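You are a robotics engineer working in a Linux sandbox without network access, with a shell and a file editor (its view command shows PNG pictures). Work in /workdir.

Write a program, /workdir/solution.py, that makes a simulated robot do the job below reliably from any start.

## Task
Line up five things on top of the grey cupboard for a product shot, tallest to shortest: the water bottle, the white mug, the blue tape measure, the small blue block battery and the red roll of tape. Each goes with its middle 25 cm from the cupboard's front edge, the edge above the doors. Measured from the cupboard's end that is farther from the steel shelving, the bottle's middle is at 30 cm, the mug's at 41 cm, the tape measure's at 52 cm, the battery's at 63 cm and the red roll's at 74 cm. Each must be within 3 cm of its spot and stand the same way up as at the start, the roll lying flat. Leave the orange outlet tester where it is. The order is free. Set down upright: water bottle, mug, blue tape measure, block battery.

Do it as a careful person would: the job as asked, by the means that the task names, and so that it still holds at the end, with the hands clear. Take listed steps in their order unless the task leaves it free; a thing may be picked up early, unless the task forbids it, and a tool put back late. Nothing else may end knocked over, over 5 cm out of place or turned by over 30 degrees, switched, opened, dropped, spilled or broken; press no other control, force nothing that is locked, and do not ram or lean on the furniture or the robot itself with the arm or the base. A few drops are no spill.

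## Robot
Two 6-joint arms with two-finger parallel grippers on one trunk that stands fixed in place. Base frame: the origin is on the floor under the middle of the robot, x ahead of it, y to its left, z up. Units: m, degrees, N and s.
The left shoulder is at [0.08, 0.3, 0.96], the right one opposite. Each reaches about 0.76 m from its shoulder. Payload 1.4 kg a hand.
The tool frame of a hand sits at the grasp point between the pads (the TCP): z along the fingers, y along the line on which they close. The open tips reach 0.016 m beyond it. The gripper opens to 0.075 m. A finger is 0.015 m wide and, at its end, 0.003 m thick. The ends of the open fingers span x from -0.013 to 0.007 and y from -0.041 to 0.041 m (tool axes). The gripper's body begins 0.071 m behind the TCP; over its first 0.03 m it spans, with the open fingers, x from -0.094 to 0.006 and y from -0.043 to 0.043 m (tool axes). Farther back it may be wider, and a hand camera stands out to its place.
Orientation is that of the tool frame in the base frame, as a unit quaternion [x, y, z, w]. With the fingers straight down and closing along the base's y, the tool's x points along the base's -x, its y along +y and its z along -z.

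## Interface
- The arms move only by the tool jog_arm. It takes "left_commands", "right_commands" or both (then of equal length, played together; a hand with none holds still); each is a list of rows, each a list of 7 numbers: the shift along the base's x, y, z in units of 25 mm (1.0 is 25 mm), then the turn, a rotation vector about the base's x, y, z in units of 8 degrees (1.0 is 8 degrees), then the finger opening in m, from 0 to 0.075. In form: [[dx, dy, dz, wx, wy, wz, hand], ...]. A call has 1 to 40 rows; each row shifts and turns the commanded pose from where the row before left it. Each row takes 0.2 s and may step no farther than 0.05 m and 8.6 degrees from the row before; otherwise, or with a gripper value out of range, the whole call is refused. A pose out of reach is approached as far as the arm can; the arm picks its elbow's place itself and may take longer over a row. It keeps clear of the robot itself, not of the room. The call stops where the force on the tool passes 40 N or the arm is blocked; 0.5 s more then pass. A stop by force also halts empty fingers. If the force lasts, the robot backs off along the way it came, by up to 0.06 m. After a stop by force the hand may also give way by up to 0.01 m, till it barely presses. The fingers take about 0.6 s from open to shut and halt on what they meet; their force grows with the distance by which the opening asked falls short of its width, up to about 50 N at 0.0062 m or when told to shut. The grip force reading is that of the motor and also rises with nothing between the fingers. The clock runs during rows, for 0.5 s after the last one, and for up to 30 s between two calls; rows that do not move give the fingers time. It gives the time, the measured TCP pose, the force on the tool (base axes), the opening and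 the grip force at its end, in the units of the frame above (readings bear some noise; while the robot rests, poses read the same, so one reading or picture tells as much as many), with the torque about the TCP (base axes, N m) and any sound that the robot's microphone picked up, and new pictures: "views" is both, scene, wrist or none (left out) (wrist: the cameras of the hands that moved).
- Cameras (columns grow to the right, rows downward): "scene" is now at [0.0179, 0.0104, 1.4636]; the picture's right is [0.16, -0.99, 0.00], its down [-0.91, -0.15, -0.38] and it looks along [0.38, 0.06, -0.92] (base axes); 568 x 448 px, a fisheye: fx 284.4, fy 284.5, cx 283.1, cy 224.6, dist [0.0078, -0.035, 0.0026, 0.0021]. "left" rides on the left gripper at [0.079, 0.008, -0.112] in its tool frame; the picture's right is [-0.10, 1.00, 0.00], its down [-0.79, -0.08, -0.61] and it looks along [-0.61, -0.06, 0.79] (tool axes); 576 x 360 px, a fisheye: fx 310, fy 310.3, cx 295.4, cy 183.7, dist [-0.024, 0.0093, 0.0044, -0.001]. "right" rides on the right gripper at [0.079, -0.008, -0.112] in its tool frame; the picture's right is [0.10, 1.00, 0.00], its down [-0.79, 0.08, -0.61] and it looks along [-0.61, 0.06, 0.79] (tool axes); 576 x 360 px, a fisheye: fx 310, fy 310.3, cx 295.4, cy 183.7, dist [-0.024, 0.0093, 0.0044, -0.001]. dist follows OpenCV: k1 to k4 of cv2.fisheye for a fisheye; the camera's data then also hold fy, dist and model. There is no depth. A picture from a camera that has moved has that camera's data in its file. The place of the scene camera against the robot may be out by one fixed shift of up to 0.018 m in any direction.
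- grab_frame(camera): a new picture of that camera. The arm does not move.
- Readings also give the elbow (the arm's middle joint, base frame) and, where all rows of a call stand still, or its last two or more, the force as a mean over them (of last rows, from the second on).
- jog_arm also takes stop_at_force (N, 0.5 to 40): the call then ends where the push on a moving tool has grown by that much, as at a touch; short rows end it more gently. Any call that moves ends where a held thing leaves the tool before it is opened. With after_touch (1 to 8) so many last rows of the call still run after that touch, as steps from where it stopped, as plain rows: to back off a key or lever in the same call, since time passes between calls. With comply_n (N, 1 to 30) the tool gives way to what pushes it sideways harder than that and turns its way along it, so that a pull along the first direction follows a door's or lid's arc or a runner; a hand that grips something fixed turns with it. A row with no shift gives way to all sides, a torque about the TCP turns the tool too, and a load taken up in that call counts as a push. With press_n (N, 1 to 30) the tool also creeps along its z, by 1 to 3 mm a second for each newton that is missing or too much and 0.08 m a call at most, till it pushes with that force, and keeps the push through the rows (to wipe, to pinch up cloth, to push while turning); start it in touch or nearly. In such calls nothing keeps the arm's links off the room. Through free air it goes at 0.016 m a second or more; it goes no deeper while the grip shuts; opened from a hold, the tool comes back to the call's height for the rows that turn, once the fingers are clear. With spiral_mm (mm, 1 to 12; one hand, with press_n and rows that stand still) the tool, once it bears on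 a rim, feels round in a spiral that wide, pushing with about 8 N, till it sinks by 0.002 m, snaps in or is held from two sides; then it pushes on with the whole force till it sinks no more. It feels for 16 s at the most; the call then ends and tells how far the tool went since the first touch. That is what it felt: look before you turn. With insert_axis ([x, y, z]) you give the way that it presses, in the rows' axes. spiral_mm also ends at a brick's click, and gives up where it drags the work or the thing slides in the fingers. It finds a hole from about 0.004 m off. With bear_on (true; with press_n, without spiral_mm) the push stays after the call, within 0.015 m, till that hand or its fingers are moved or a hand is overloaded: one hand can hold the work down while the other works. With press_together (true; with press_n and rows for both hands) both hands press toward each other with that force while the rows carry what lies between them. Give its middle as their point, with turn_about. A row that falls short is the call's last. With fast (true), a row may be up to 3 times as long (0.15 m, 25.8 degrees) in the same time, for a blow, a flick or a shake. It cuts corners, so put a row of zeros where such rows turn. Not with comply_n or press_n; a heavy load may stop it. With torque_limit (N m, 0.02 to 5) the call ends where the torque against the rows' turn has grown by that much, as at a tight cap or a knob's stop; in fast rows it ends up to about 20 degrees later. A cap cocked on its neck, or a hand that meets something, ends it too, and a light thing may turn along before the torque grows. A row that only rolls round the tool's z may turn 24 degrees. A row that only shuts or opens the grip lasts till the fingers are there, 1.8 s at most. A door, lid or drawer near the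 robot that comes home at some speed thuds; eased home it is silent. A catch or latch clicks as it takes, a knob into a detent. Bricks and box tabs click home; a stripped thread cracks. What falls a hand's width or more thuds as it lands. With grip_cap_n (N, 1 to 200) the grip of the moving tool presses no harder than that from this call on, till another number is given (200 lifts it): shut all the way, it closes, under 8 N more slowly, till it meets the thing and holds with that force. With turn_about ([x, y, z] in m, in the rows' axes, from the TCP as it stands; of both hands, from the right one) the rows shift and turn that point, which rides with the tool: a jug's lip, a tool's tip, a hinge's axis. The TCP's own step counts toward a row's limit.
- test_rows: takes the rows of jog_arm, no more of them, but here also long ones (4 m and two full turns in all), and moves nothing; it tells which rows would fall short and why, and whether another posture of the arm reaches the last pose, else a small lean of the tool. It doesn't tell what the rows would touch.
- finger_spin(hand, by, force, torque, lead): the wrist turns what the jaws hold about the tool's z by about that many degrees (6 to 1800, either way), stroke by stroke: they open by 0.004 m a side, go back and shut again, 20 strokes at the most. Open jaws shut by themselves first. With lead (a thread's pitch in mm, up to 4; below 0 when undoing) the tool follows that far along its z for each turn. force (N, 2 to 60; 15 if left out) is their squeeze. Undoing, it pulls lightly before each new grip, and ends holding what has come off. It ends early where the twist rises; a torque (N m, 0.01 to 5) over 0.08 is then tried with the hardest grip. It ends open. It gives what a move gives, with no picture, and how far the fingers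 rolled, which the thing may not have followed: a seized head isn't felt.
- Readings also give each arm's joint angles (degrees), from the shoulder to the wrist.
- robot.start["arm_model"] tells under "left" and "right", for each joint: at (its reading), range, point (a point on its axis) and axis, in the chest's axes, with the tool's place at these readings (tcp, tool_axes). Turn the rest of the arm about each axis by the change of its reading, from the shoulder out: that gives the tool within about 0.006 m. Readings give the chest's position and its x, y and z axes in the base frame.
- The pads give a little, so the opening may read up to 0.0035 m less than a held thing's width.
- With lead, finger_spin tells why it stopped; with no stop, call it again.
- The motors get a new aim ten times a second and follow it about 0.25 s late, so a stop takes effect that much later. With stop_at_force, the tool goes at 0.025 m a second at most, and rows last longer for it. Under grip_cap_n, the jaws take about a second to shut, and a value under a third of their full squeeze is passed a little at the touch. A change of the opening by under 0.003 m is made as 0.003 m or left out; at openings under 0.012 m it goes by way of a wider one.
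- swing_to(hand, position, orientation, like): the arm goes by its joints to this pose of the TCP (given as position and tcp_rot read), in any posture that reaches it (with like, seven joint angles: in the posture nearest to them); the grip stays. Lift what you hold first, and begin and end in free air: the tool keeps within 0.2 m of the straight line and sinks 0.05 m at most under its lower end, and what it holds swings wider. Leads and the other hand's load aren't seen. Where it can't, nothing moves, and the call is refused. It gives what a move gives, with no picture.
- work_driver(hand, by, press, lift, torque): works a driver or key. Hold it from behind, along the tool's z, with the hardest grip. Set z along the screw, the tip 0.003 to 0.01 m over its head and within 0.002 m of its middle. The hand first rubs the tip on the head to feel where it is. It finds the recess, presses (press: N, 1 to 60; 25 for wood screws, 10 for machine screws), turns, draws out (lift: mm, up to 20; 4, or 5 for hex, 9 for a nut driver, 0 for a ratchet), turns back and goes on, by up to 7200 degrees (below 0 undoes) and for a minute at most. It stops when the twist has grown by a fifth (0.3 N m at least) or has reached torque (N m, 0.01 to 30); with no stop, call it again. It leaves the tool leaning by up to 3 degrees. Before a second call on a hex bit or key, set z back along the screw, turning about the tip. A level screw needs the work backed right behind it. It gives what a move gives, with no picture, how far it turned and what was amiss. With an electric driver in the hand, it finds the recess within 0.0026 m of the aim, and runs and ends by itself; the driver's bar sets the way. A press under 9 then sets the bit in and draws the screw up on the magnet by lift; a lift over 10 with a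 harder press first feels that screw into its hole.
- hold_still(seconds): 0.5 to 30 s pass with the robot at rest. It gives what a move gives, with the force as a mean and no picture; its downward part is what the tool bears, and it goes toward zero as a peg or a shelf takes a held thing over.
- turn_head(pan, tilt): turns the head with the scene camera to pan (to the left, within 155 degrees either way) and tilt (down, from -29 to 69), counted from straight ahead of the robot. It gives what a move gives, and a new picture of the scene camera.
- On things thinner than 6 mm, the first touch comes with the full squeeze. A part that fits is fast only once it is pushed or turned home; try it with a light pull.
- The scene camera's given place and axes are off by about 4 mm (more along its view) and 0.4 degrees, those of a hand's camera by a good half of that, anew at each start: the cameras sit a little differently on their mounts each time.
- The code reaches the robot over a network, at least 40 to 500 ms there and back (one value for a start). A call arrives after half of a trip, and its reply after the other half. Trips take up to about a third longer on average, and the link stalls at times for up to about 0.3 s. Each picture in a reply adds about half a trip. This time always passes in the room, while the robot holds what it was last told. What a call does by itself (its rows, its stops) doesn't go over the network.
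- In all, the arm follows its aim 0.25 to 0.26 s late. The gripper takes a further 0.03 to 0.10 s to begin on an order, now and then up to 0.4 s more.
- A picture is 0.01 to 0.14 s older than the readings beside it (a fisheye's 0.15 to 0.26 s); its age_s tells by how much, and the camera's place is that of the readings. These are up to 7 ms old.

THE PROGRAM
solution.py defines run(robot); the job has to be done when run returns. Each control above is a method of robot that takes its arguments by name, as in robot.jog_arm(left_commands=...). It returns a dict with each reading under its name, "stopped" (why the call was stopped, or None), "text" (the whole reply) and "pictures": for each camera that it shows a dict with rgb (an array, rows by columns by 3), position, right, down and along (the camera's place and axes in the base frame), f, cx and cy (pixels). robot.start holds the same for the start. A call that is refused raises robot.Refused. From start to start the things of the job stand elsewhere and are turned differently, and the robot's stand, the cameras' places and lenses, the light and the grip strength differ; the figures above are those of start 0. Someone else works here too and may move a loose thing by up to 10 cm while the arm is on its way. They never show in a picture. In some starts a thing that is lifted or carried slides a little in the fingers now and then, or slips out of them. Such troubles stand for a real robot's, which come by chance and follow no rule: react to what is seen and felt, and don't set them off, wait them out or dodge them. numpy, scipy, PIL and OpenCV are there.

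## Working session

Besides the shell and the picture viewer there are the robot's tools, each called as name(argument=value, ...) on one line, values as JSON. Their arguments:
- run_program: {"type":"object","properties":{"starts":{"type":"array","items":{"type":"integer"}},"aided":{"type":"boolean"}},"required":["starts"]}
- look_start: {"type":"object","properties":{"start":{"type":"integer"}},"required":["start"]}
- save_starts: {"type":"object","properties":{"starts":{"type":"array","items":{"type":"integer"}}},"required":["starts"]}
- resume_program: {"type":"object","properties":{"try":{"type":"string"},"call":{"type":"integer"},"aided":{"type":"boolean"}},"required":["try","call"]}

Start 0 reads:
clock: 0.0
left_position: [0.3986, 0.3002, 0.8923]
left_tcp_rot: [0.001, 1.0, -0.003, 0.003]
left_ft_force: [-0.1, 0.4, 0.1]
left_wrist_torque: [-0.05, -0.01, 0.01]
left_gripper_width: 0.075
left_grip_force: 0.2
left_joint angles: [-0.2, 26.4, 0.0, 92.0, 61.4, 89.6, -0.3]
left_elbow: [0.1971, 0.3001, 1.1971]
right_position: [0.398, -0.3007, 0.8845]
right_tcp_rot: [0.0, 1.0, 0.004, 0.002]
right_ft_force: [-1.4, 0.0, 0.3]
right_wrist_torque: [0.02, -0.02, -0.04]
right_gripper_width: 0.075
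right_grip_force: 0.0
right_joint angles: [-0.3, 26.8, 0.0, 93.2, 59.8, 89.6, -0.3]
right_elbow: [0.1991, -0.3011, 1.196]
chest position: [0.0, -0.0, 0.96]
chest axes: [[1.0, 0.0, 0.0], [0.0, 1.0, 0.0], [0.0, 0.0, 1.0]]
head pan, tilt: [9.2, 67.6]
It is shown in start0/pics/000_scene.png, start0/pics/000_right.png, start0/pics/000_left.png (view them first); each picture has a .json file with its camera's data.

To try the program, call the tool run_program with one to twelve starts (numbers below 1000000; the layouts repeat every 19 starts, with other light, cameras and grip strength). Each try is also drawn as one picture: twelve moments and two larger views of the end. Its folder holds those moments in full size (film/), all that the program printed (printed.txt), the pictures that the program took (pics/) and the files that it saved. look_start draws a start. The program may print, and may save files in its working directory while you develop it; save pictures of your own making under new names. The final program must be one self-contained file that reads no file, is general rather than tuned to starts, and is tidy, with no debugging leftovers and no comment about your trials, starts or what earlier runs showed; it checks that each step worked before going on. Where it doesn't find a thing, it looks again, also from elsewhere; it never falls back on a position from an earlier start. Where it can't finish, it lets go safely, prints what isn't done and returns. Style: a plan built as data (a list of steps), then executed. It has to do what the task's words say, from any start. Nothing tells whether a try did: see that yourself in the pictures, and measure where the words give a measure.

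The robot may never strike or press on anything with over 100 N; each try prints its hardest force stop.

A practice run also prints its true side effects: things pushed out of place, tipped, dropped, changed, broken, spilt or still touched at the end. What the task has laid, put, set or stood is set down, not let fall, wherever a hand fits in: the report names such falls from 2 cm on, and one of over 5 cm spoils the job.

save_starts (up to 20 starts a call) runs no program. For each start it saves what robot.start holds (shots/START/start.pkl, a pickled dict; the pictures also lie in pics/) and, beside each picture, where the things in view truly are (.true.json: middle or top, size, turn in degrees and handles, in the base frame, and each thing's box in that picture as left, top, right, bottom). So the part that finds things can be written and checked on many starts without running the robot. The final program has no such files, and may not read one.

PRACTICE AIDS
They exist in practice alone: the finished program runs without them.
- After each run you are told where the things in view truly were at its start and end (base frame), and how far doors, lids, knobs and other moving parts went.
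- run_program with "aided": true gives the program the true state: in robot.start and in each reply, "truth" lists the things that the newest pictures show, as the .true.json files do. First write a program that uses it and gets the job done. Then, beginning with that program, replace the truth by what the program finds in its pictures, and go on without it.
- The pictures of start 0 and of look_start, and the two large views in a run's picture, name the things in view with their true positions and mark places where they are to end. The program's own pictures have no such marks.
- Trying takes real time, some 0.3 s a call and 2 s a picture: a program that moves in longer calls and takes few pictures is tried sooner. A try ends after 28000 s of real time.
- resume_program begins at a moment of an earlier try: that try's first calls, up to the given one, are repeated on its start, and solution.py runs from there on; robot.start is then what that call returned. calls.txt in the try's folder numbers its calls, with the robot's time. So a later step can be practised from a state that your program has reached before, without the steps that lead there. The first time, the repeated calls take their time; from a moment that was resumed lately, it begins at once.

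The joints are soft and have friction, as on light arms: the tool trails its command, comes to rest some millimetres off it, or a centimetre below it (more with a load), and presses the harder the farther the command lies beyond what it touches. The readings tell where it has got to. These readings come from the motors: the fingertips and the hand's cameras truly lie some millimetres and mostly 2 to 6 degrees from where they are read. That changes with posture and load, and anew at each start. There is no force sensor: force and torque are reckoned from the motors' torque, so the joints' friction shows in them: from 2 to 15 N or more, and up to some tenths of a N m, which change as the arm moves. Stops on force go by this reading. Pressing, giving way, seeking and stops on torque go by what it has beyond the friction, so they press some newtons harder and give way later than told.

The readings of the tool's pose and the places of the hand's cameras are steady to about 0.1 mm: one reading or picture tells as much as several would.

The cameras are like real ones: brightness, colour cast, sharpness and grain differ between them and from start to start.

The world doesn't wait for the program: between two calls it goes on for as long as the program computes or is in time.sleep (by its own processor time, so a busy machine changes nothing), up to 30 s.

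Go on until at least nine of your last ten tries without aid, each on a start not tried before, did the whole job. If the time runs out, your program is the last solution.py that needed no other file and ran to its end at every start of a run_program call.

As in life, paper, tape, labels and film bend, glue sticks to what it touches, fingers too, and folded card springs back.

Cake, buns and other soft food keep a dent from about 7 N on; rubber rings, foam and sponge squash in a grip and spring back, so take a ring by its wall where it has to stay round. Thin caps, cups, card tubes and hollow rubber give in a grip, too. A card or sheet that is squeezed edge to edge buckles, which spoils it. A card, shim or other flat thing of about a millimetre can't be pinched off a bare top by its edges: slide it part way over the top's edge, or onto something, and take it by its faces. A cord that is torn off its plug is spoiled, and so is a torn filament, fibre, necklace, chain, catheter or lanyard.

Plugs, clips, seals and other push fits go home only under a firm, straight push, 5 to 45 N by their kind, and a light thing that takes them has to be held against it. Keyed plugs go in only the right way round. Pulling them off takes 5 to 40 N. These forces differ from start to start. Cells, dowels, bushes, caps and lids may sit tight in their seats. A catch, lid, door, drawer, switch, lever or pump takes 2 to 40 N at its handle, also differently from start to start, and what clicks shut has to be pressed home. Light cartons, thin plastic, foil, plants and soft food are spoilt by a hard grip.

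```bash
cd /workdir; ls -laR . | head -50; cat start0/pics/*.json; nproc; free -g; python3 -c "import cv2, scipy, numpy, sys; print(cv2.__version__, scipy.__version__, numpy.__version__, sys.version)"
```

```text
.:
total 16
drwxr-xr-x  4 agent agent 4096 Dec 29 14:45 .
drwxr-xr-x 22 root  root  4096 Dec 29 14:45 ..
drwxr-xr-x  2 agent agent 4096 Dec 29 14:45 pics
drwxr-xr-x  3 agent agent 4096 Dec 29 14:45 start0

./pics:
total 8
drwxr-xr-x 2 agent agent 4096 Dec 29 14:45 .
drwxr-xr-x 4 agent agent 4096 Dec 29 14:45 ..

./start0:
total 12
drwxr-xr-x 3 agent agent 4096 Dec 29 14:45 .
drwxr-xr-x 4 agent agent 4096 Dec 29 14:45 ..
drwxr-xr-x 2 agent agent 4096 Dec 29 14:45 pics

./start0/pics:
total 884
drwxr-xr-x 2 agent agent   4096 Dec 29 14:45 .
drwxr-xr-x 3 agent agent   4096 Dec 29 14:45 ..
-rw-r--r-- 1 agent agent    275 Jan  1  1970 000_left.json
-rw-r--r-- 1 agent agent 244530 Jan  1  1970 000_left.png
-rw-r--r-- 1 agent agent    271 Jan  1  1970 000_right.json
-rw-r--r-- 1 agent agent 268069 Jan  1  1970 000_right.png
-rw-r--r-- 1 agent agent    272 Jan  1  1970 000_scene.json
-rw-r--r-- 1 agent agent 367413 Jan  1  1970 000_scene.png
{"position": [0.3173, 0.3093, 1.0046], "right": [0.1011, 0.9949, -0.0058], "down": [0.7847, -0.0761, 0.6151], "along": [0.6115, -0.0667, -0.7884], "f": 310.0, "cx": 295.4, "cy": 183.7, "fy": 310.3, "dist": [-0.024, 0.0093, 0.0044, -0.001], "model": "fisheye", "age_s": 0.237}{"position": [0.3176, -0.3089, 0.9959], "right": [-0.097, 0.9953, 0.007], "down": [0.7865, 0.0723, 0.6134], "along": [0.6099, 0.065, -0.7898], "f": 310.0, "cx": 295.4, "cy": 183.7, "fy": 310.3, "dist": [-0.024, 0.0093, 0.0044, -0.001], "model": "fisheye", "age_s": 0.232}{"position": [0.0179, 0.0104, 1.4636], "right": [0.1601, -0.9871, 0.0], "down": [-0.9124, -0.148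, -0.3815], "along": [0.3766, 0.0611, -0.9244], "f": 284.4, "cx": 283.1, "cy": 224.6, "fy": 284.5, "dist": [0.0078, -0.035, 0.0026, 0.0021], "model": "fisheye", "age_s": 0.212}2
               total        used        free      shared  buff/cache   available
Mem:               3           0           3           0           0           3
Swap:              0           0           0
4.12.0 1.16.1 2.3.5 3.13.15 (main, Aug  5 2026, 12:25:43) [GCC 15.3.0]
```

View /workdir/start0/pics/000_scene.png

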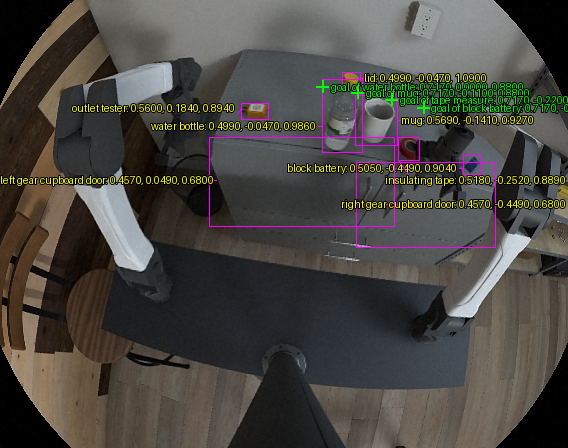

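View /workdir/start0/pics/000_right.png

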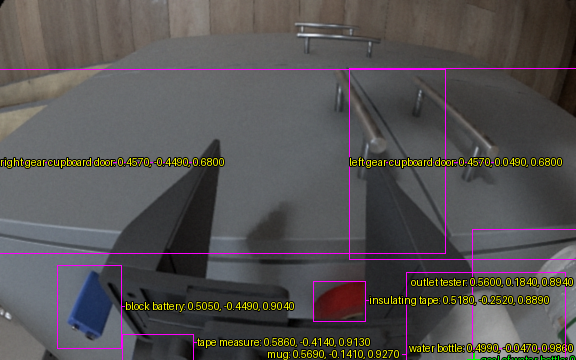

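View /workdir/start0/pics/000_left.png

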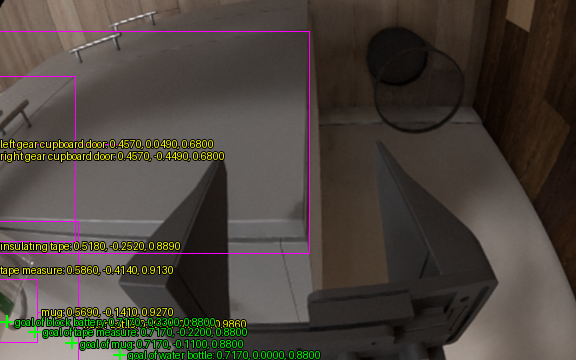

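save_starts(starts=[0,1,2,3,4,5,6,7,8,9,10,11,12,13,14,15,16,17,18,19])

```text
shots/0: start.pkl, pics/000_scene.true.json, pics/000_right.true.json, pics/000_left.true.json
shots/1: start.pkl, pics/000_scene.true.json, pics/000_right.true.json, pics/000_left.true.json
shots/2: start.pkl, pics/000_scene.true.json, pics/000_right.true.json, pics/000_left.true.json
shots/3: start.pkl, pics/000_scene.true.json, pics/000_right.true.json, pics/000_left.true.json
shots/4: start.pkl, pics/000_scene.true.json, pics/000_right.true.json, pics/000_left.true.json
shots/5: start.pkl, pics/000_scene.true.json, pics/000_right.true.json, pics/000_left.true.json
shots/6: start.pkl, pics/000_scene.true.json, pics/000_right.true.json, pics/000_left.true.json
shots/7: start.pkl, pics/000_scene.true.json, pics/000_right.true.json, pics/000_left.true.json
shots/8: start.pkl, pics/000_scene.true.json, pics/000_right.true.json, pics/000_left.true.json
shots/9: start.pkl, pics/000_scene.true.json, pics/000_right.true.json, pics/000_left.true.json
shots/10: start.pkl, pics/000_scene.true.json, pics/000_right.true.json, pics/000_left.true.json
shots/11: start.pkl, pics/000_scene.true.json, pics/000_right.true.json, pics/000_left.true.json
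shots/12: start.pkl, pics/000_scene.true.json, pics/000_right.true.json, pics/000_left.true.json
shots/13: start.pkl, pics/000_scene.true.json, pics/000_right.true.json, pics/000_left.true.json
shots/14: start.pkl, pics/000_scene.true.json, pics/000_right.true.json, pics/000_left.true.json
shots/15: start.pkl, pics/000_scene.true.json, pics/000_right.true.json, pics/000_left.true.json
shots/16: start.pkl, pics/000_scene.true.json, pics/000_right.true.json, pics/000_left.true.json
shots/17: start.pkl, pics/000_scene.true.json, pics/000_right.true.json, pics/000_left.true.json
shots/18: start.pkl, pics/000_scene.true.json, pics/000_right.true.json, pics/000_left.true.json
shots/19: start.pkl, pics/000_scene.true.json, pics/000_right.true.json, pics/000_left.true.json
```

```bash
cd /workdir; ls shots/0 shots/0/pics; cat shots/0/pics/000_scene.true.json; echo; python3 -c "
import pickle
s=pickle.load(open('shots/0/start.pkl','rb'))
for k,v in s.items():
    if k=='pictures':
        for c,p in v.items():
            print(c,{a:(b if a!='rgb' else b.shape) for a,b in p.items()})
    else: print(k,':',v)
"
```

```text
shots/0:
pics
start.pkl

shots/0/pics:
000_left.json
000_left.png
000_left.true.json
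000_right.json
000_right.png
000_right.true.json
000_scene.json
000_scene.png
000_scene.true.json
{"time_s": 0.0, "things": [{"name": "water bottle", "centre": [0.499, -0.047, 0.986], "size": [0.064, 0.064, 0.213], "yaw": -160.0, "tilt": 0, "foot_top_z": [0.88, 1.093], "box": [322, 79, 362, 152]}, {"name": "gear cupboard top", "top": [0.683, -0.2, 0.88], "size": [0.99, 0.42], "yaw": -90.0}, {"name": "mug", "centre": [0.569, -0.141, 0.927], "size": [0.116, 0.078, 0.095], "yaw": 0.0, "tilt": 0, "foot_top_z": [0.88, 0.975], "handles": [[0.623, -0.141, 0.935]], "box": [355, 95, 397, 145]}, {"name": "tape measure", "centre": [0.586, -0.414, 0.913], "size": [0.072, 0.032, 0.067], "yaw": 0.0, "tilt": 1, "foot_top_z": [0.88, 0.947]}, {"name": "block battery", "centre": [0.505, -0.449, 0.904], "size": [0.026, 0.018, 0.048], "yaw": 43.0, "tilt": 0, "foot_top_z": [0.88, 0.928], "box": [463, 155, 481, 174]}, {"name": "insulating tape", "centre": [0.518, -0.252, 0.889], "size": [0.062, 0.062, 0.019], "yaw": -7.0, "tilt": 0, "foot_top_z": [0.88, 0.899], "box": [398, 137, 419, 160]}, {"name": "outlet tester", "centre": [0.56, 0.184, 0.894], "size": [0.036, 0.028, 0.071], "yaw": 0.0, "tilt": 90, "foot_top_z": [0.88, 0.908], "box": [241, 103, 268, 119]}, {"name": "right gear cupboard door", "centre": [0.457, -0.449, 0.68], "handles": [[0.41, -0.246, 0.75]], "moves": "turns", "axis": [0.0, 0.0, 1.0], "pivot": [0.448, -0.698, 0.68], "now": 0.0, "shut_open": [0.0, 108.0], "box": [356, 162, 495, 247]}, {"name": "left gear cupboard door", "centre": [0.457, 0.049, 0.68], "handles": [[0.41, -0.154, 0.75]], "moves": "turns", "axis": [0.0, 0.0, -1.0], "pivot": [0.448, 0.298, 0.68], "now": 0.0, "shut_open": [0.0, 108.0], "box": [209, 137, 394, 226]}, {"name": "lid", "centre": [0.499, -0.047, 1.09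], "size": [0.032, 0.032, 0.013], "yaw": -160.0, "tilt": 0, "foot_top_z": [1.083, 1.096], "box": [342, 72, 360, 87]}]}
stopped : None
text : clock: 0.0
left_position: [0.3986, 0.3002, 0.8923]
left_tcp_rot: [0.001, 1.0, -0.003, 0.003]
left_ft_force: [-0.1, 0.4, 0.1]
left_wrist_torque: [-0.05, -0.01, 0.01]
left_gripper_width: 0.075
left_grip_force: 0.2
left_joint angles: [-0.2, 26.4, 0.0, 92.0, 61.4, 89.6, -0.3]
left_elbow: [0.1971, 0.3001, 1.1971]
right_position: [0.398, -0.3007, 0.8845]
right_tcp_rot: [0.0, 1.0, 0.004, 0.002]
right_ft_force: [-1.4, 0.0, 0.3]
right_wrist_torque: [0.02, -0.02, -0.04]
right_gripper_width: 0.075
right_grip_force: 0.0
right_joint angles: [-0.3, 26.8, 0.0, 93.2, 59.8, 89.6, -0.3]
right_elbow: [0.1991, -0.3011, 1.196]
chest position: [0.0, -0.0, 0.96]
chest axes: [[1.0, 0.0, 0.0], [0.0, 1.0, 0.0], [0.0, 0.0, 1.0]]
head pan, tilt: [9.2, 67.6]
clock : 0.0
left_position : [0.3986, 0.3002, 0.8923]
left_tcp_rot : [0.001, 1.0, -0.003, 0.003]
left_ft_force : [-0.1, 0.4, 0.1]
left_wrist_torque : [-0.05, -0.01, 0.01]
left_gripper_width : 0.075
left_grip_force : 0.2
left_joint angles : [-0.2, 26.4, 0.0, 92.0, 61.4, 89.6, -0.3]
left_elbow : [0.1971, 0.3001, 1.1971]
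right_position : [0.398, -0.3007, 0.8845]
right_tcp_rot : [0.0, 1.0, 0.004, 0.002]
right_ft_force : [-1.4, 0.0, 0.3]
right_wrist_torque : [0.02, -0.02, -0.04]
right_gripper_width : 0.075
right_grip_force : 0.0
right_joint angles : [-0.3, 26.8, 0.0, 93.2, 59.8, 89.6, -0.3]
right_elbow : [0.1991, -0.3011, 1.196]
chest position : [0.0, -0.0, 0.96]
chest axes : [[1.0, 0.0, 0.0], [0.0, 1.0, 0.0], [0.0, 0.0, 1.0]]
head pan, tilt : [9.2, 67.6]
scene {'position': array([0.0179, 0.0104, 1.4636]), 'right': array([ 0.1601, -0.9871,  0.    ]), 'down': array([-0.9124, -0.148 , -0.3815]), 'along': array([ 0.3766,  0.0611, -0.9244]), 'f': 284.4, 'cx': 283.1, 'cy': 224.6, 'fy': 284.5, 'dist': array([ 0.0078, -0.035 ,  0.0026,  0.0021]), 'model': 'fisheye', 'age_s': 0.212, 'rgb': (448, 568, 3)}
right {'position': array([ 0.3176, -0.3089,  0.9959]), 'right': array([-0.097 ,  0.9953,  0.007 ]), 'down': array([0.7865, 0.0723, 0.6134]), 'along': array([ 0.6099,  0.065 , -0.7898]), 'f': 310.0, 'cx': 295.4, 'cy': 183.7, 'fy': 310.3, 'dist': array([-0.024 ,  0.0093,  0.0044, -0.001 ]), 'model': 'fisheye', 'age_s': 0.232, 'rgb': (360, 576, 3)}
left {'position': array([0.3173, 0.3093, 1.0046]), 'right': array([ 0.1011,  0.9949, -0.0058]), 'down': array([ 0.7847, -0.0761,  0.6151]), 'along': array([ 0.6115, -0.0667, -0.7884]), 'f': 310.0, 'cx': 295.4, 'cy': 183.7, 'fy': 310.3, 'dist': array([-0.024 ,  0.0093,  0.0044, -0.001 ]), 'model': 'fisheye', 'age_s': 0.237, 'rgb': (360, 576, 3)}
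arm_model : {'left': {'at': [-0.2, 26.38, 0.0, 91.97, 61.36, 89.62, -0.35], 'range': [[-148.0, 173.0], [-88.0, 118.0], [0.0, 0.0], [2.0, 175.0], [-88.0, 88.0], [2.0, 178.0], [-118.0, 118.0]], 'point': [[0.06, 0.3, -0.0409], [0.08, 0.3, 0.0], [0.08, 0.3, 0.0], [0.1973, 0.3005, 0.2365], [0.4414, 0.3013, 0.173], [0.4813, 0.3015, 0.0992], [0.442, 0.3011, 0.0637]], 'axis': [[0.0, 0.0, -1.0], [-0.0035, 1.0, 0.0], [0.0, 0.0, 0.0], [-0.0035, 1.0, 0.0], [-0.0035, 1.0, 0.0], [1.0, 0.0035, 0.0051], [-0.0052, 0.0067, 1.0]], 'slides': [False, False, False, False, False, False, False], 'tcp': [0.3986, 0.3003, -0.0675], 'tool_axes': [[-1.0, 0.0026, -0.0052], [0.0026, 1.0, -0.0067], [0.0052, -0.0067, -1.0]]}, 'right': {'at': [-0.25, 26.82, 0.0, 93.24, 59.77, 89.63, -0.29], 'range': [[-148.0, 173.0], [-88.0, 118.0], [0.0, 0.0], [2.0, 175.0], [-88.0, 88.0], [2.0, 178.0], [-118.0, 118.0]], 'point': [[0.06, -0.3, -0.0409], [0.08, -0.3001, 0.0], [0.08, -0.3001, 0.0], [0.1991, -0.3006, 0.2356], [0.4412, -0.3017, 0.1648], [0.4809, -0.3019, 0.0909], [0.4415, -0.3015, 0.0555]], 'axis': [[0.0, 0.0, 1.0], [0.0044, 1.0, 0.0], [0.0, 0.0, 0.0], [0.0044, 1.0, 0.0], [0.0044, 1.0, 0.0], [-1.0, 0.0044, -0.0029], [0.0029, 0.0064, -1.0]], 'slides': [False, False, False, False, False, False, False], 'tcp': [0.3979, -0.3007, -0.0756], 'tool_axes': [[-1.0, -0.0006, -0.0029], [-0.0006, 1.0, 0.0064], [0.0029, 0.0064, -1.0]]}}
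```

```bash
cd /workdir; python3 -c "
import json,pickle,glob
for i in range(20):
    s=pickle.load(open(f'shots/{i}/start.pkl','rb'))
    print('==',i,s['head pan, tilt'],s['chest position'],s['left_position'],s['right_position'], s['pictures']['scene']['rgb'].shape, s['pictures']['scene']['f'],s['pictures']['left']['rgb'].shape,s['pictures']['left']['f'], s['pictures']['scene']['position'])
    seen={}
    for c in ['scene','left','right']:
        for t in json.load(open(f'shots/{i}/pics/000_{c}.true.json'))['things']:
            seen.setdefault(t['name'],t)
    for n,t in seen.items():
        if 'door' in n or n=='lid': continue
        print('   ',n,t.get('centre',t.get('top')),t.get('size'),t.get('yaw'),t.get('tilt'),t.get('handles',''))
"
python3 -c "
from PIL import Image
for k in range(0,20,6):
    ims=[Image.open(f'/workdir/shots/{i}/pics/000_scene.png') for i in range(k,min(k+6,20))]
    W=Image.new('RGB',(600*3,470*2))
    for j,im in enumerate(ims): W.paste(im,((j%3)*600,(j//3)*470))
    W.save(f'/workdir/pics/m{k}.png')
"
```

```text
== 0 [9.2, 67.6] [0.0, -0.0, 0.96] [0.3986, 0.3002, 0.8923] [0.398, -0.3007, 0.8845] (448, 568, 3) 284.4 (360, 576, 3) 310.0 [0.0179 0.0104 1.4636]
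    water bottle [0.499, -0.047, 0.986] [0.064, 0.064, 0.213] -160.0 0 
    gear cupboard top [0.683, -0.2, 0.88] [0.99, 0.42] -90.0 None 
    mug [0.569, -0.141, 0.927] [0.116, 0.078, 0.095] 0.0 0 [[0.623, -0.141, 0.935]]
    tape measure [0.586, -0.414, 0.913] [0.072, 0.032, 0.067] 0.0 1 
    block battery [0.505, -0.449, 0.904] [0.026, 0.018, 0.048] 43.0 0 
    insulating tape [0.518, -0.252, 0.889] [0.062, 0.062, 0.019] -7.0 0 
    outlet tester [0.56, 0.184, 0.894] [0.036, 0.028, 0.071] 0.0 90 
== 1 [8.0, 29.6] [-0.0001, -0.0, 0.9601] [0.3969, 0.2984, 0.8851] [0.3941, -0.3001, 0.8844] (448, 568, 3) 284.4 (360, 576, 3) 310.0 [0.0603 0.0149 1.5228]
    water bottle [0.57, 0.071, 0.986] [0.064, 0.064, 0.213] -78.0 0 
    gear cupboard top [0.683, -0.15, 0.88] [0.99, 0.42] -90.0 None 
    mug [0.556, -0.072, 0.927] [0.116, 0.078, 0.095] 0.0 0 [[0.61, -0.072, 0.935]]
    tape measure [0.591, -0.328, 0.913] [0.072, 0.032, 0.067] 0.0 1 
    block battery [0.69, -0.445, 0.904] [0.026, 0.018, 0.048] -35.0 0 
    insulating tape [0.492, -0.24, 0.889] [0.062, 0.062, 0.019] -180.0 0 
    outlet tester [0.56, 0.234, 0.894] [0.036, 0.028, 0.071] 0.0 90 
== 2 [-14.3, 36.7] [0.0, 0.0001, 0.9599] [0.3983, 0.2975, 0.8862] [0.3973, -0.3028, 0.8843] (448, 568, 3) 284.4 (360, 576, 3) 310.0 [ 0.0534 -0.0254  1.5098]
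    water bottle [0.586, 0.054, 0.986] [0.064, 0.064, 0.213] 158.0 0 
    gear cupboard top [0.683, -0.15, 0.88] [0.99, 0.42] -90.0 None 
    mug [0.616, -0.15, 0.927] [0.116, 0.078, 0.095] 0.0 0 [[0.67, -0.15, 0.935]]
    tape measure [0.656, -0.336, 0.913] [0.072, 0.032, 0.067] 0.0 1 
    insulating tape [0.495, -0.215, 0.889] [0.062, 0.062, 0.019] 91.0 0 
    outlet tester [0.56, 0.234, 0.894] [0.036, 0.028, 0.071] 0.0 90 
== 3 [-19.4, 36.2] [0.0001, -0.0001, 0.9599] [0.3989, 0.2973, 0.8844] [0.3965, -0.3002, 0.8841] (448, 568, 3) 284.4 (360, 576, 3) 310.0 [ 0.0511 -0.0341  1.5107]
    water bottle [0.528, -0.067, 0.986] [0.064, 0.064, 0.213] -42.0 0 
    gear cupboard top [0.683, -0.2, 0.88] [0.99, 0.42] -90.0 None 
    mug [0.659, -0.108, 0.927] [0.116, 0.078, 0.095] 0.0 0 [[0.713, -0.108, 0.935]]
    tape measure [0.609, -0.415, 0.913] [0.072, 0.032, 0.067] 0.0 1 
    block battery [0.691, -0.462, 0.904] [0.026, 0.018, 0.048] 50.0 0 
    insulating tape [0.523, -0.201, 0.889] [0.062, 0.062, 0.019] -49.0 0 
    outlet tester [0.56, 0.184, 0.894] [0.036, 0.028, 0.071] 0.0 90 
== 4 [-21.5, 30.7] [0.0, -0.0, 0.9598] [0.3987, 0.3003, 0.8854] [0.398, -0.3007, 0.8843] (448, 568, 3) 284.4 (360, 576, 3) 310.0 [ 0.0533 -0.0391  1.5208]
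    water bottle [0.662, 0.091, 0.986] [0.064, 0.064, 0.213] -107.0 0 
    gear cupboard top [0.683, -0.2, 0.88] [0.99, 0.42] -90.0 None 
    mug [0.692, -0.156, 0.927] [0.116, 0.078, 0.095] 0.0 0 [[0.746, -0.156, 0.935]]
    tape measure [0.629, -0.384, 0.913] [0.072, 0.032, 0.067] 0.0 1 
    block battery [0.553, -0.428, 0.904] [0.026, 0.018, 0.048] 82.0 0 
    insulating tape [0.583, -0.19, 0.889] [0.062, 0.062, 0.019] 8.0 0 
    outlet tester [0.56, 0.184, 0.894] [0.036, 0.028, 0.071] 0.0 90 
== 5 [3.4, 45.3] [0.0001, 0.0001, 0.9599] [0.3981, 0.2997, 0.886] [0.3978, -0.3005, 0.8846] (448, 568, 3) 284.4 (360, 576, 3) 310.0 [0.0485 0.0055 1.4949]
    water bottle [0.658, 0.081, 0.986] [0.064, 0.064, 0.213] 76.0 0 
    gear cupboard top [0.683, -0.2, 0.88] [0.99, 0.42] -90.0 None 
    mug [0.665, -0.189, 0.927] [0.116, 0.078, 0.095] 0.0 0 [[0.719, -0.189, 0.935]]
    tape measure [0.665, -0.348, 0.913] [0.072, 0.032, 0.067] 0.0 1 
    block battery [0.496, -0.425, 0.904] [0.026, 0.018, 0.048] 167.0 0 
    insulating tape [0.534, -0.261, 0.889] [0.062, 0.062, 0.019] -84.0 0 
    outlet tester [0.56, 0.184, 0.894] [0.036, 0.028, 0.071] 0.0 90 
== 6 [-10.9, 39.0] [-0.0001, 0.0001, 0.96] [0.3966, 0.2971, 0.8941] [0.4031, -0.3018, 0.893] (448, 568, 3) 284.4 (360, 576, 3) 310.0 [ 0.0528 -0.019   1.5057]
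    water bottle [0.657, -0.018, 0.986] [0.064, 0.064, 0.213] 16.0 0 
    gear cupboard top [0.683, -0.15, 0.88] [0.99, 0.42] -90.0 None 
    mug [0.677, -0.165, 0.927] [0.116, 0.078, 0.095] 0.0 0 [[0.731, -0.165, 0.935]]
    tape measure [0.509, -0.385, 0.913] [0.072, 0.032, 0.067] 0.0 1 
    block battery [0.614, -0.414, 0.904] [0.026, 0.018, 0.048] 60.0 0 
    insulating tape [0.554, -0.209, 0.889] [0.062, 0.062, 0.019] -88.0 0 
    outlet tester [0.56, 0.234, 0.894] [0.036, 0.028, 0.071] 0.0 90 
== 7 [-13.2, 58.5] [0.0, -0.0001, 0.9598] [0.3999, 0.3007, 0.8853] [0.3982, -0.2988, 0.8844] (448, 568, 3) 284.4 (360, 576, 3) 310.0 [ 0.0304 -0.018   1.475 ]
    water bottle [0.627, 0.045, 0.986] [0.064, 0.064, 0.213] -40.0 0 
    gear cupboard top [0.683, -0.2, 0.88] [0.99, 0.42] -90.0 None 
    mug [0.54, -0.159, 0.927] [0.116, 0.078, 0.095] 0.0 0 [[0.594, -0.159, 0.935]]
    tape measure [0.607, -0.415, 0.913] [0.072, 0.032, 0.067] 0.0 1 
    block battery [0.578, -0.475, 0.904] [0.026, 0.018, 0.048] -166.0 0 
    insulating tape [0.58, -0.25, 0.889] [0.062, 0.062, 0.019] 0.0 0 
    outlet tester [0.56, 0.184, 0.894] [0.036, 0.028, 0.071] 0.0 90 
== 8 [-5.9, 35.8] [0.0001, -0.0001, 0.9598] [0.3995, 0.3026, 0.8852] [0.396, -0.301, 0.8842] (448, 568, 3) 284.4 (360, 576, 3) 310.0 [ 0.0567 -0.0105  1.5114]
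    water bottle [0.649, -0.053, 0.986] [0.064, 0.064, 0.213] -148.0 0 
    gear cupboard top [0.683, -0.2, 0.88] [0.99, 0.42] -90.0 None 
    mug [0.526, -0.1, 0.927] [0.116, 0.078, 0.095] 0.0 0 [[0.58, -0.1, 0.935]]
    tape measure [0.619, -0.396, 0.913] [0.072, 0.032, 0.067] 0.0 1 
    block battery [0.537, -0.455, 0.904] [0.026, 0.018, 0.048] -26.0 0 
    insulating tape [0.597, -0.258, 0.889] [0.062, 0.062, 0.019] 10.0 0 
    outlet tester [0.56, 0.184, 0.894] [0.036, 0.028, 0.071] 0.0 90 
== 9 [-20.3, 48.9] [0.0, 0.0, 0.9599] [0.397, 0.3004, 0.8847] [0.396, -0.3001, 0.8844] (448, 568, 3) 284.4 (360, 576, 3) 310.0 [ 0.039  -0.0315  1.4891]
    water bottle [0.513, -0.095, 0.986] [0.064, 0.064, 0.213] 140.0 0 
    gear cupboard top [0.683, -0.2, 0.88] [0.99, 0.42] -90.0 None 
    mug [0.63, -0.128, 0.927] [0.116, 0.078, 0.095] 0.0 0 [[0.684, -0.128, 0.935]]
    tape measure [0.539, -0.434, 0.913] [0.072, 0.032, 0.067] 0.0 1 
    block battery [0.482, -0.487, 0.904] [0.026, 0.018, 0.048] 108.0 0 
    insulating tape [0.63, -0.244, 0.889] [0.062, 0.062, 0.019] -10.0 0 
    outlet tester [0.56, 0.184, 0.894] [0.036, 0.028, 0.071] 0.0 90 
== 10 [-10.8, 24.2] [-0.0001, 0.0, 0.9601] [0.3974, 0.2983, 0.8845] [0.3964, -0.297, 0.8842] (448, 568, 3) 284.4 (360, 576, 3) 310.0 [ 0.062  -0.0205  1.5331]
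    water bottle [0.66, 0.068, 0.986] [0.064, 0.064, 0.213] 19.0 0 
    gear cupboard top [0.683, -0.2, 0.88] [0.99, 0.42] -90.0 None 
    mug [0.661, -0.107, 0.927] [0.116, 0.078, 0.095] 0.0 0 [[0.715, -0.107, 0.935]]
    tape measure [0.599, -0.307, 0.913] [0.072, 0.032, 0.067] 0.0 1 
    block battery [0.677, -0.467, 0.904] [0.026, 0.018, 0.048] -130.0 0 
    insulating tape [0.554, -0.237, 0.889] [0.062, 0.062, 0.019] -109.0 0 
    outlet tester [0.56, 0.184, 0.894] [0.036, 0.028, 0.071] 0.0 90 
== 11 [13.6, 66.0] [0.0001, -0.0001, 0.9598] [0.3974, 0.3008, 0.8846] [0.3983, -0.2994, 0.8836] (448, 568, 3) 284.4 (360, 576, 3) 310.0 [0.0193 0.0159 1.4654]
    water bottle [0.648, 0.003, 0.986] [0.064, 0.064, 0.213] -93.0 0 
    gear cupboard top [0.683, -0.2, 0.88] [0.99, 0.42] -90.0 None 
    mug [0.521, -0.083, 0.927] [0.116, 0.078, 0.095] 0.0 0 [[0.575, -0.083, 0.935]]
    tape measure [0.609, -0.356, 0.913] [0.072, 0.032, 0.067] 0.0 1 
    block battery [0.538, -0.412, 0.904] [0.026, 0.018, 0.048] 150.0 0 
    insulating tape [0.513, -0.226, 0.889] [0.062, 0.062, 0.019] -158.0 0 
    outlet tester [0.56, 0.184, 0.894] [0.036, 0.028, 0.071] 0.0 90 
== 12 [-19.9, 27.6] [-0.0001, -0.0001, 0.96] [0.3967, 0.3008, 0.8875] [0.3971, -0.3023, 0.8848] (448, 568, 3) 284.4 (360, 576, 3) 310.0 [ 0.0559 -0.0368  1.5266]
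    water bottle [0.578, 0.015, 0.986] [0.064, 0.064, 0.213] -62.0 0 
    gear cupboard top [0.683, -0.15, 0.88] [0.99, 0.42] -90.0 None 
    mug [0.572, -0.086, 0.927] [0.116, 0.078, 0.095] 0.0 0 [[0.626, -0.086, 0.935]]
    tape measure [0.65, -0.331, 0.913] [0.072, 0.032, 0.067] 0.0 1 
    block battery [0.541, -0.475, 0.904] [0.026, 0.018, 0.048] 49.0 0 
    insulating tape [0.539, -0.194, 0.889] [0.062, 0.062, 0.019] -26.0 0 
    outlet tester [0.56, 0.234, 0.894] [0.036, 0.028, 0.071] 0.0 90 
== 13 [0.1, 59.9] [0.0, 0.0001, 0.9602] [0.3973, 0.3024, 0.8852] [0.3977, -0.2971, 0.8843] (448, 568, 3) 284.4 (360, 576, 3) 310.0 [3.0400e-02 2.0000e-04 1.4731e+00]
    water bottle [0.553, 0.04, 0.986] [0.064, 0.064, 0.213] -93.0 0 
    gear cupboard top [0.683, -0.2, 0.88] [0.99, 0.42] -90.0 None 
    mug [0.65, -0.125, 0.927] [0.116, 0.078, 0.095] 0.0 0 [[0.704, -0.125, 0.935]]
    tape measure [0.662, -0.304, 0.913] [0.072, 0.032, 0.067] 0.0 1 
    block battery [0.655, -0.496, 0.904] [0.026, 0.018, 0.048] -147.0 0 
    insulating tape [0.54, -0.256, 0.889] [0.062, 0.062, 0.019] -10.0 0 
    outlet tester [0.56, 0.184, 0.894] [0.036, 0.028, 0.071] 0.0 90 
== 14 [-18.6, 59.9] [-0.0, 0.0001, 0.96] [0.3995, 0.2998, 0.8857] [0.394, -0.2996, 0.8843] (448, 568, 3) 284.4 (360, 576, 3) 310.0 [ 0.0264 -0.0243  1.4731]
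    water bottle [0.623, 0.056, 0.986] [0.064, 0.064, 0.213] 23.0 0 
    gear cupboard top [0.683, -0.2, 0.88] [0.99, 0.42] -90.0 None 
    mug [0.613, -0.156, 0.927] [0.116, 0.078, 0.095] 0.0 0 [[0.667, -0.156, 0.935]]
    tape measure [0.533, -0.34, 0.913] [0.072, 0.032, 0.067] 0.0 1 
    block battery [0.547, -0.507, 0.904] [0.026, 0.018, 0.048] 139.0 0 
    insulating tape [0.571, -0.254, 0.889] [0.062, 0.062, 0.019] -90.0 0 
    outlet tester [0.56, 0.184, 0.894] [0.036, 0.028, 0.071] 0.0 90 
== 15 [-9.0, 49.9] [0.0, -0.0002, 0.9599] [0.3964, 0.3014, 0.8848] [0.3964, -0.3031, 0.8846] (448, 568, 3) 284.4 (360, 576, 3) 310.0 [ 0.0424 -0.014   1.4876]
    water bottle [0.511, 0.045, 0.986] [0.064, 0.064, 0.213] 48.0 0 
    gear cupboard top [0.683, -0.15, 0.88] [0.99, 0.42] -90.0 None 
    mug [0.579, -0.069, 0.927] [0.116, 0.078, 0.095] 0.0 0 [[0.633, -0.069, 0.935]]
    tape measure [0.612, -0.328, 0.913] [0.072, 0.032, 0.067] 0.0 1 
    block battery [0.553, -0.475, 0.904] [0.026, 0.018, 0.048] 4.0 0 
    insulating tape [0.58, -0.2, 0.889] [0.062, 0.062, 0.019] 0.0 0 
    outlet tester [0.56, 0.234, 0.894] [0.036, 0.028, 0.071] 0.0 90 
== 16 [-10.7, 28.2] [0.0, 0.0, 0.9599] [0.3963, 0.3024, 0.8862] [0.3974, -0.3002, 0.8843] (448, 568, 3) 284.4 (360, 576, 3) 310.0 [ 0.0602 -0.0201  1.5255]
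    water bottle [0.601, 0.074, 0.986] [0.064, 0.064, 0.213] -48.0 0 
    gear cupboard top [0.683, -0.2, 0.88] [0.99, 0.42] -90.0 None 
    mug [0.574, -0.138, 0.927] [0.116, 0.078, 0.095] 0.0 0 [[0.628, -0.138, 0.935]]
    tape measure [0.655, -0.396, 0.913] [0.072, 0.032, 0.067] 0.0 1 
    block battery [0.608, -0.462, 0.904] [0.026, 0.018, 0.048] 9.0 0 
    insulating tape [0.58, -0.25, 0.889] [0.062, 0.062, 0.019] 0.0 0 
    outlet tester [0.56, 0.184, 0.894] [0.036, 0.028, 0.071] 0.0 90 
== 17 [7.4, 42.7] [0.0, 0.0, 0.9601] [0.395, 0.3006, 0.8878] [0.397, -0.3008, 0.8843] (448, 568, 3) 284.4 (360, 576, 3) 310.0 [0.0504 0.0125 1.4993]
    water bottle [0.546, 0.051, 0.986] [0.064, 0.064, 0.213] 52.0 0 
    gear cupboard top [0.683, -0.2, 0.88] [0.99, 0.42] -90.0 None 
    mug [0.639, -0.118, 0.927] [0.116, 0.078, 0.095] 0.0 0 [[0.693, -0.118, 0.935]]
    tape measure [0.636, -0.313, 0.913] [0.072, 0.032, 0.067] 0.0 1 
    block battery [0.529, -0.392, 0.904] [0.026, 0.018, 0.048] 167.0 0 
    insulating tape [0.543, -0.261, 0.889] [0.062, 0.062, 0.019] -89.0 0 
    outlet tester [0.56, 0.184, 0.894] [0.036, 0.028, 0.071] 0.0 90 
== 18 [3.2, 33.0] [-0.0002, 0.0001, 0.9599] [0.3996, 0.3022, 0.8855] [0.3981, -0.2984, 0.8842] (448, 568, 3) 284.4 (360, 576, 3) 310.0 [0.059  0.0058 1.5165]
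    water bottle [0.64, 0.084, 0.986] [0.064, 0.064, 0.213] -128.0 0 
    gear cupboard top [0.683, -0.2, 0.88] [0.99, 0.42] -90.0 None 
    mug [0.603, -0.109, 0.927] [0.116, 0.078, 0.095] 0.0 0 [[0.657, -0.109, 0.935]]
    tape measure [0.555, -0.382, 0.913] [0.072, 0.032, 0.067] 0.0 1 
    block battery [0.64, -0.479, 0.904] [0.026, 0.018, 0.048] 16.0 0 
    insulating tape [0.522, -0.218, 0.889] [0.062, 0.062, 0.019] 152.0 0 
    outlet tester [0.56, 0.184, 0.894] [0.036, 0.028, 0.071] 0.0 90 
== 19 [-18.4, 32.8] [-0.0001, 0.0001, 0.96] [0.398, 0.3021, 0.8921] [0.398, -0.2993, 0.8844] (448, 568, 3) 284.4 (360, 576, 3) 310.0 [ 0.054  -0.0332  1.5168]
    water bottle [0.499, -0.047, 0.986] [0.064, 0.064, 0.213] -160.0 0 
    gear cupboard top [0.683, -0.2, 0.88] [0.99, 0.42] -90.0 None 
    mug [0.569, -0.141, 0.927] [0.116, 0.078, 0.095] 0.0 0 [[0.623, -0.141, 0.935]]
    tape measure [0.586, -0.414, 0.913] [0.072, 0.032, 0.067] 0.0 1 
    block battery [0.505, -0.449, 0.904] [0.026, 0.018, 0.048] 43.0 0 
    insulating tape [0.518, -0.252, 0.889] [0.062, 0.062, 0.019] -7.0 0 
    outlet tester [0.56, 0.184, 0.894] [0.036, 0.028, 0.071] 0.0 90 
```

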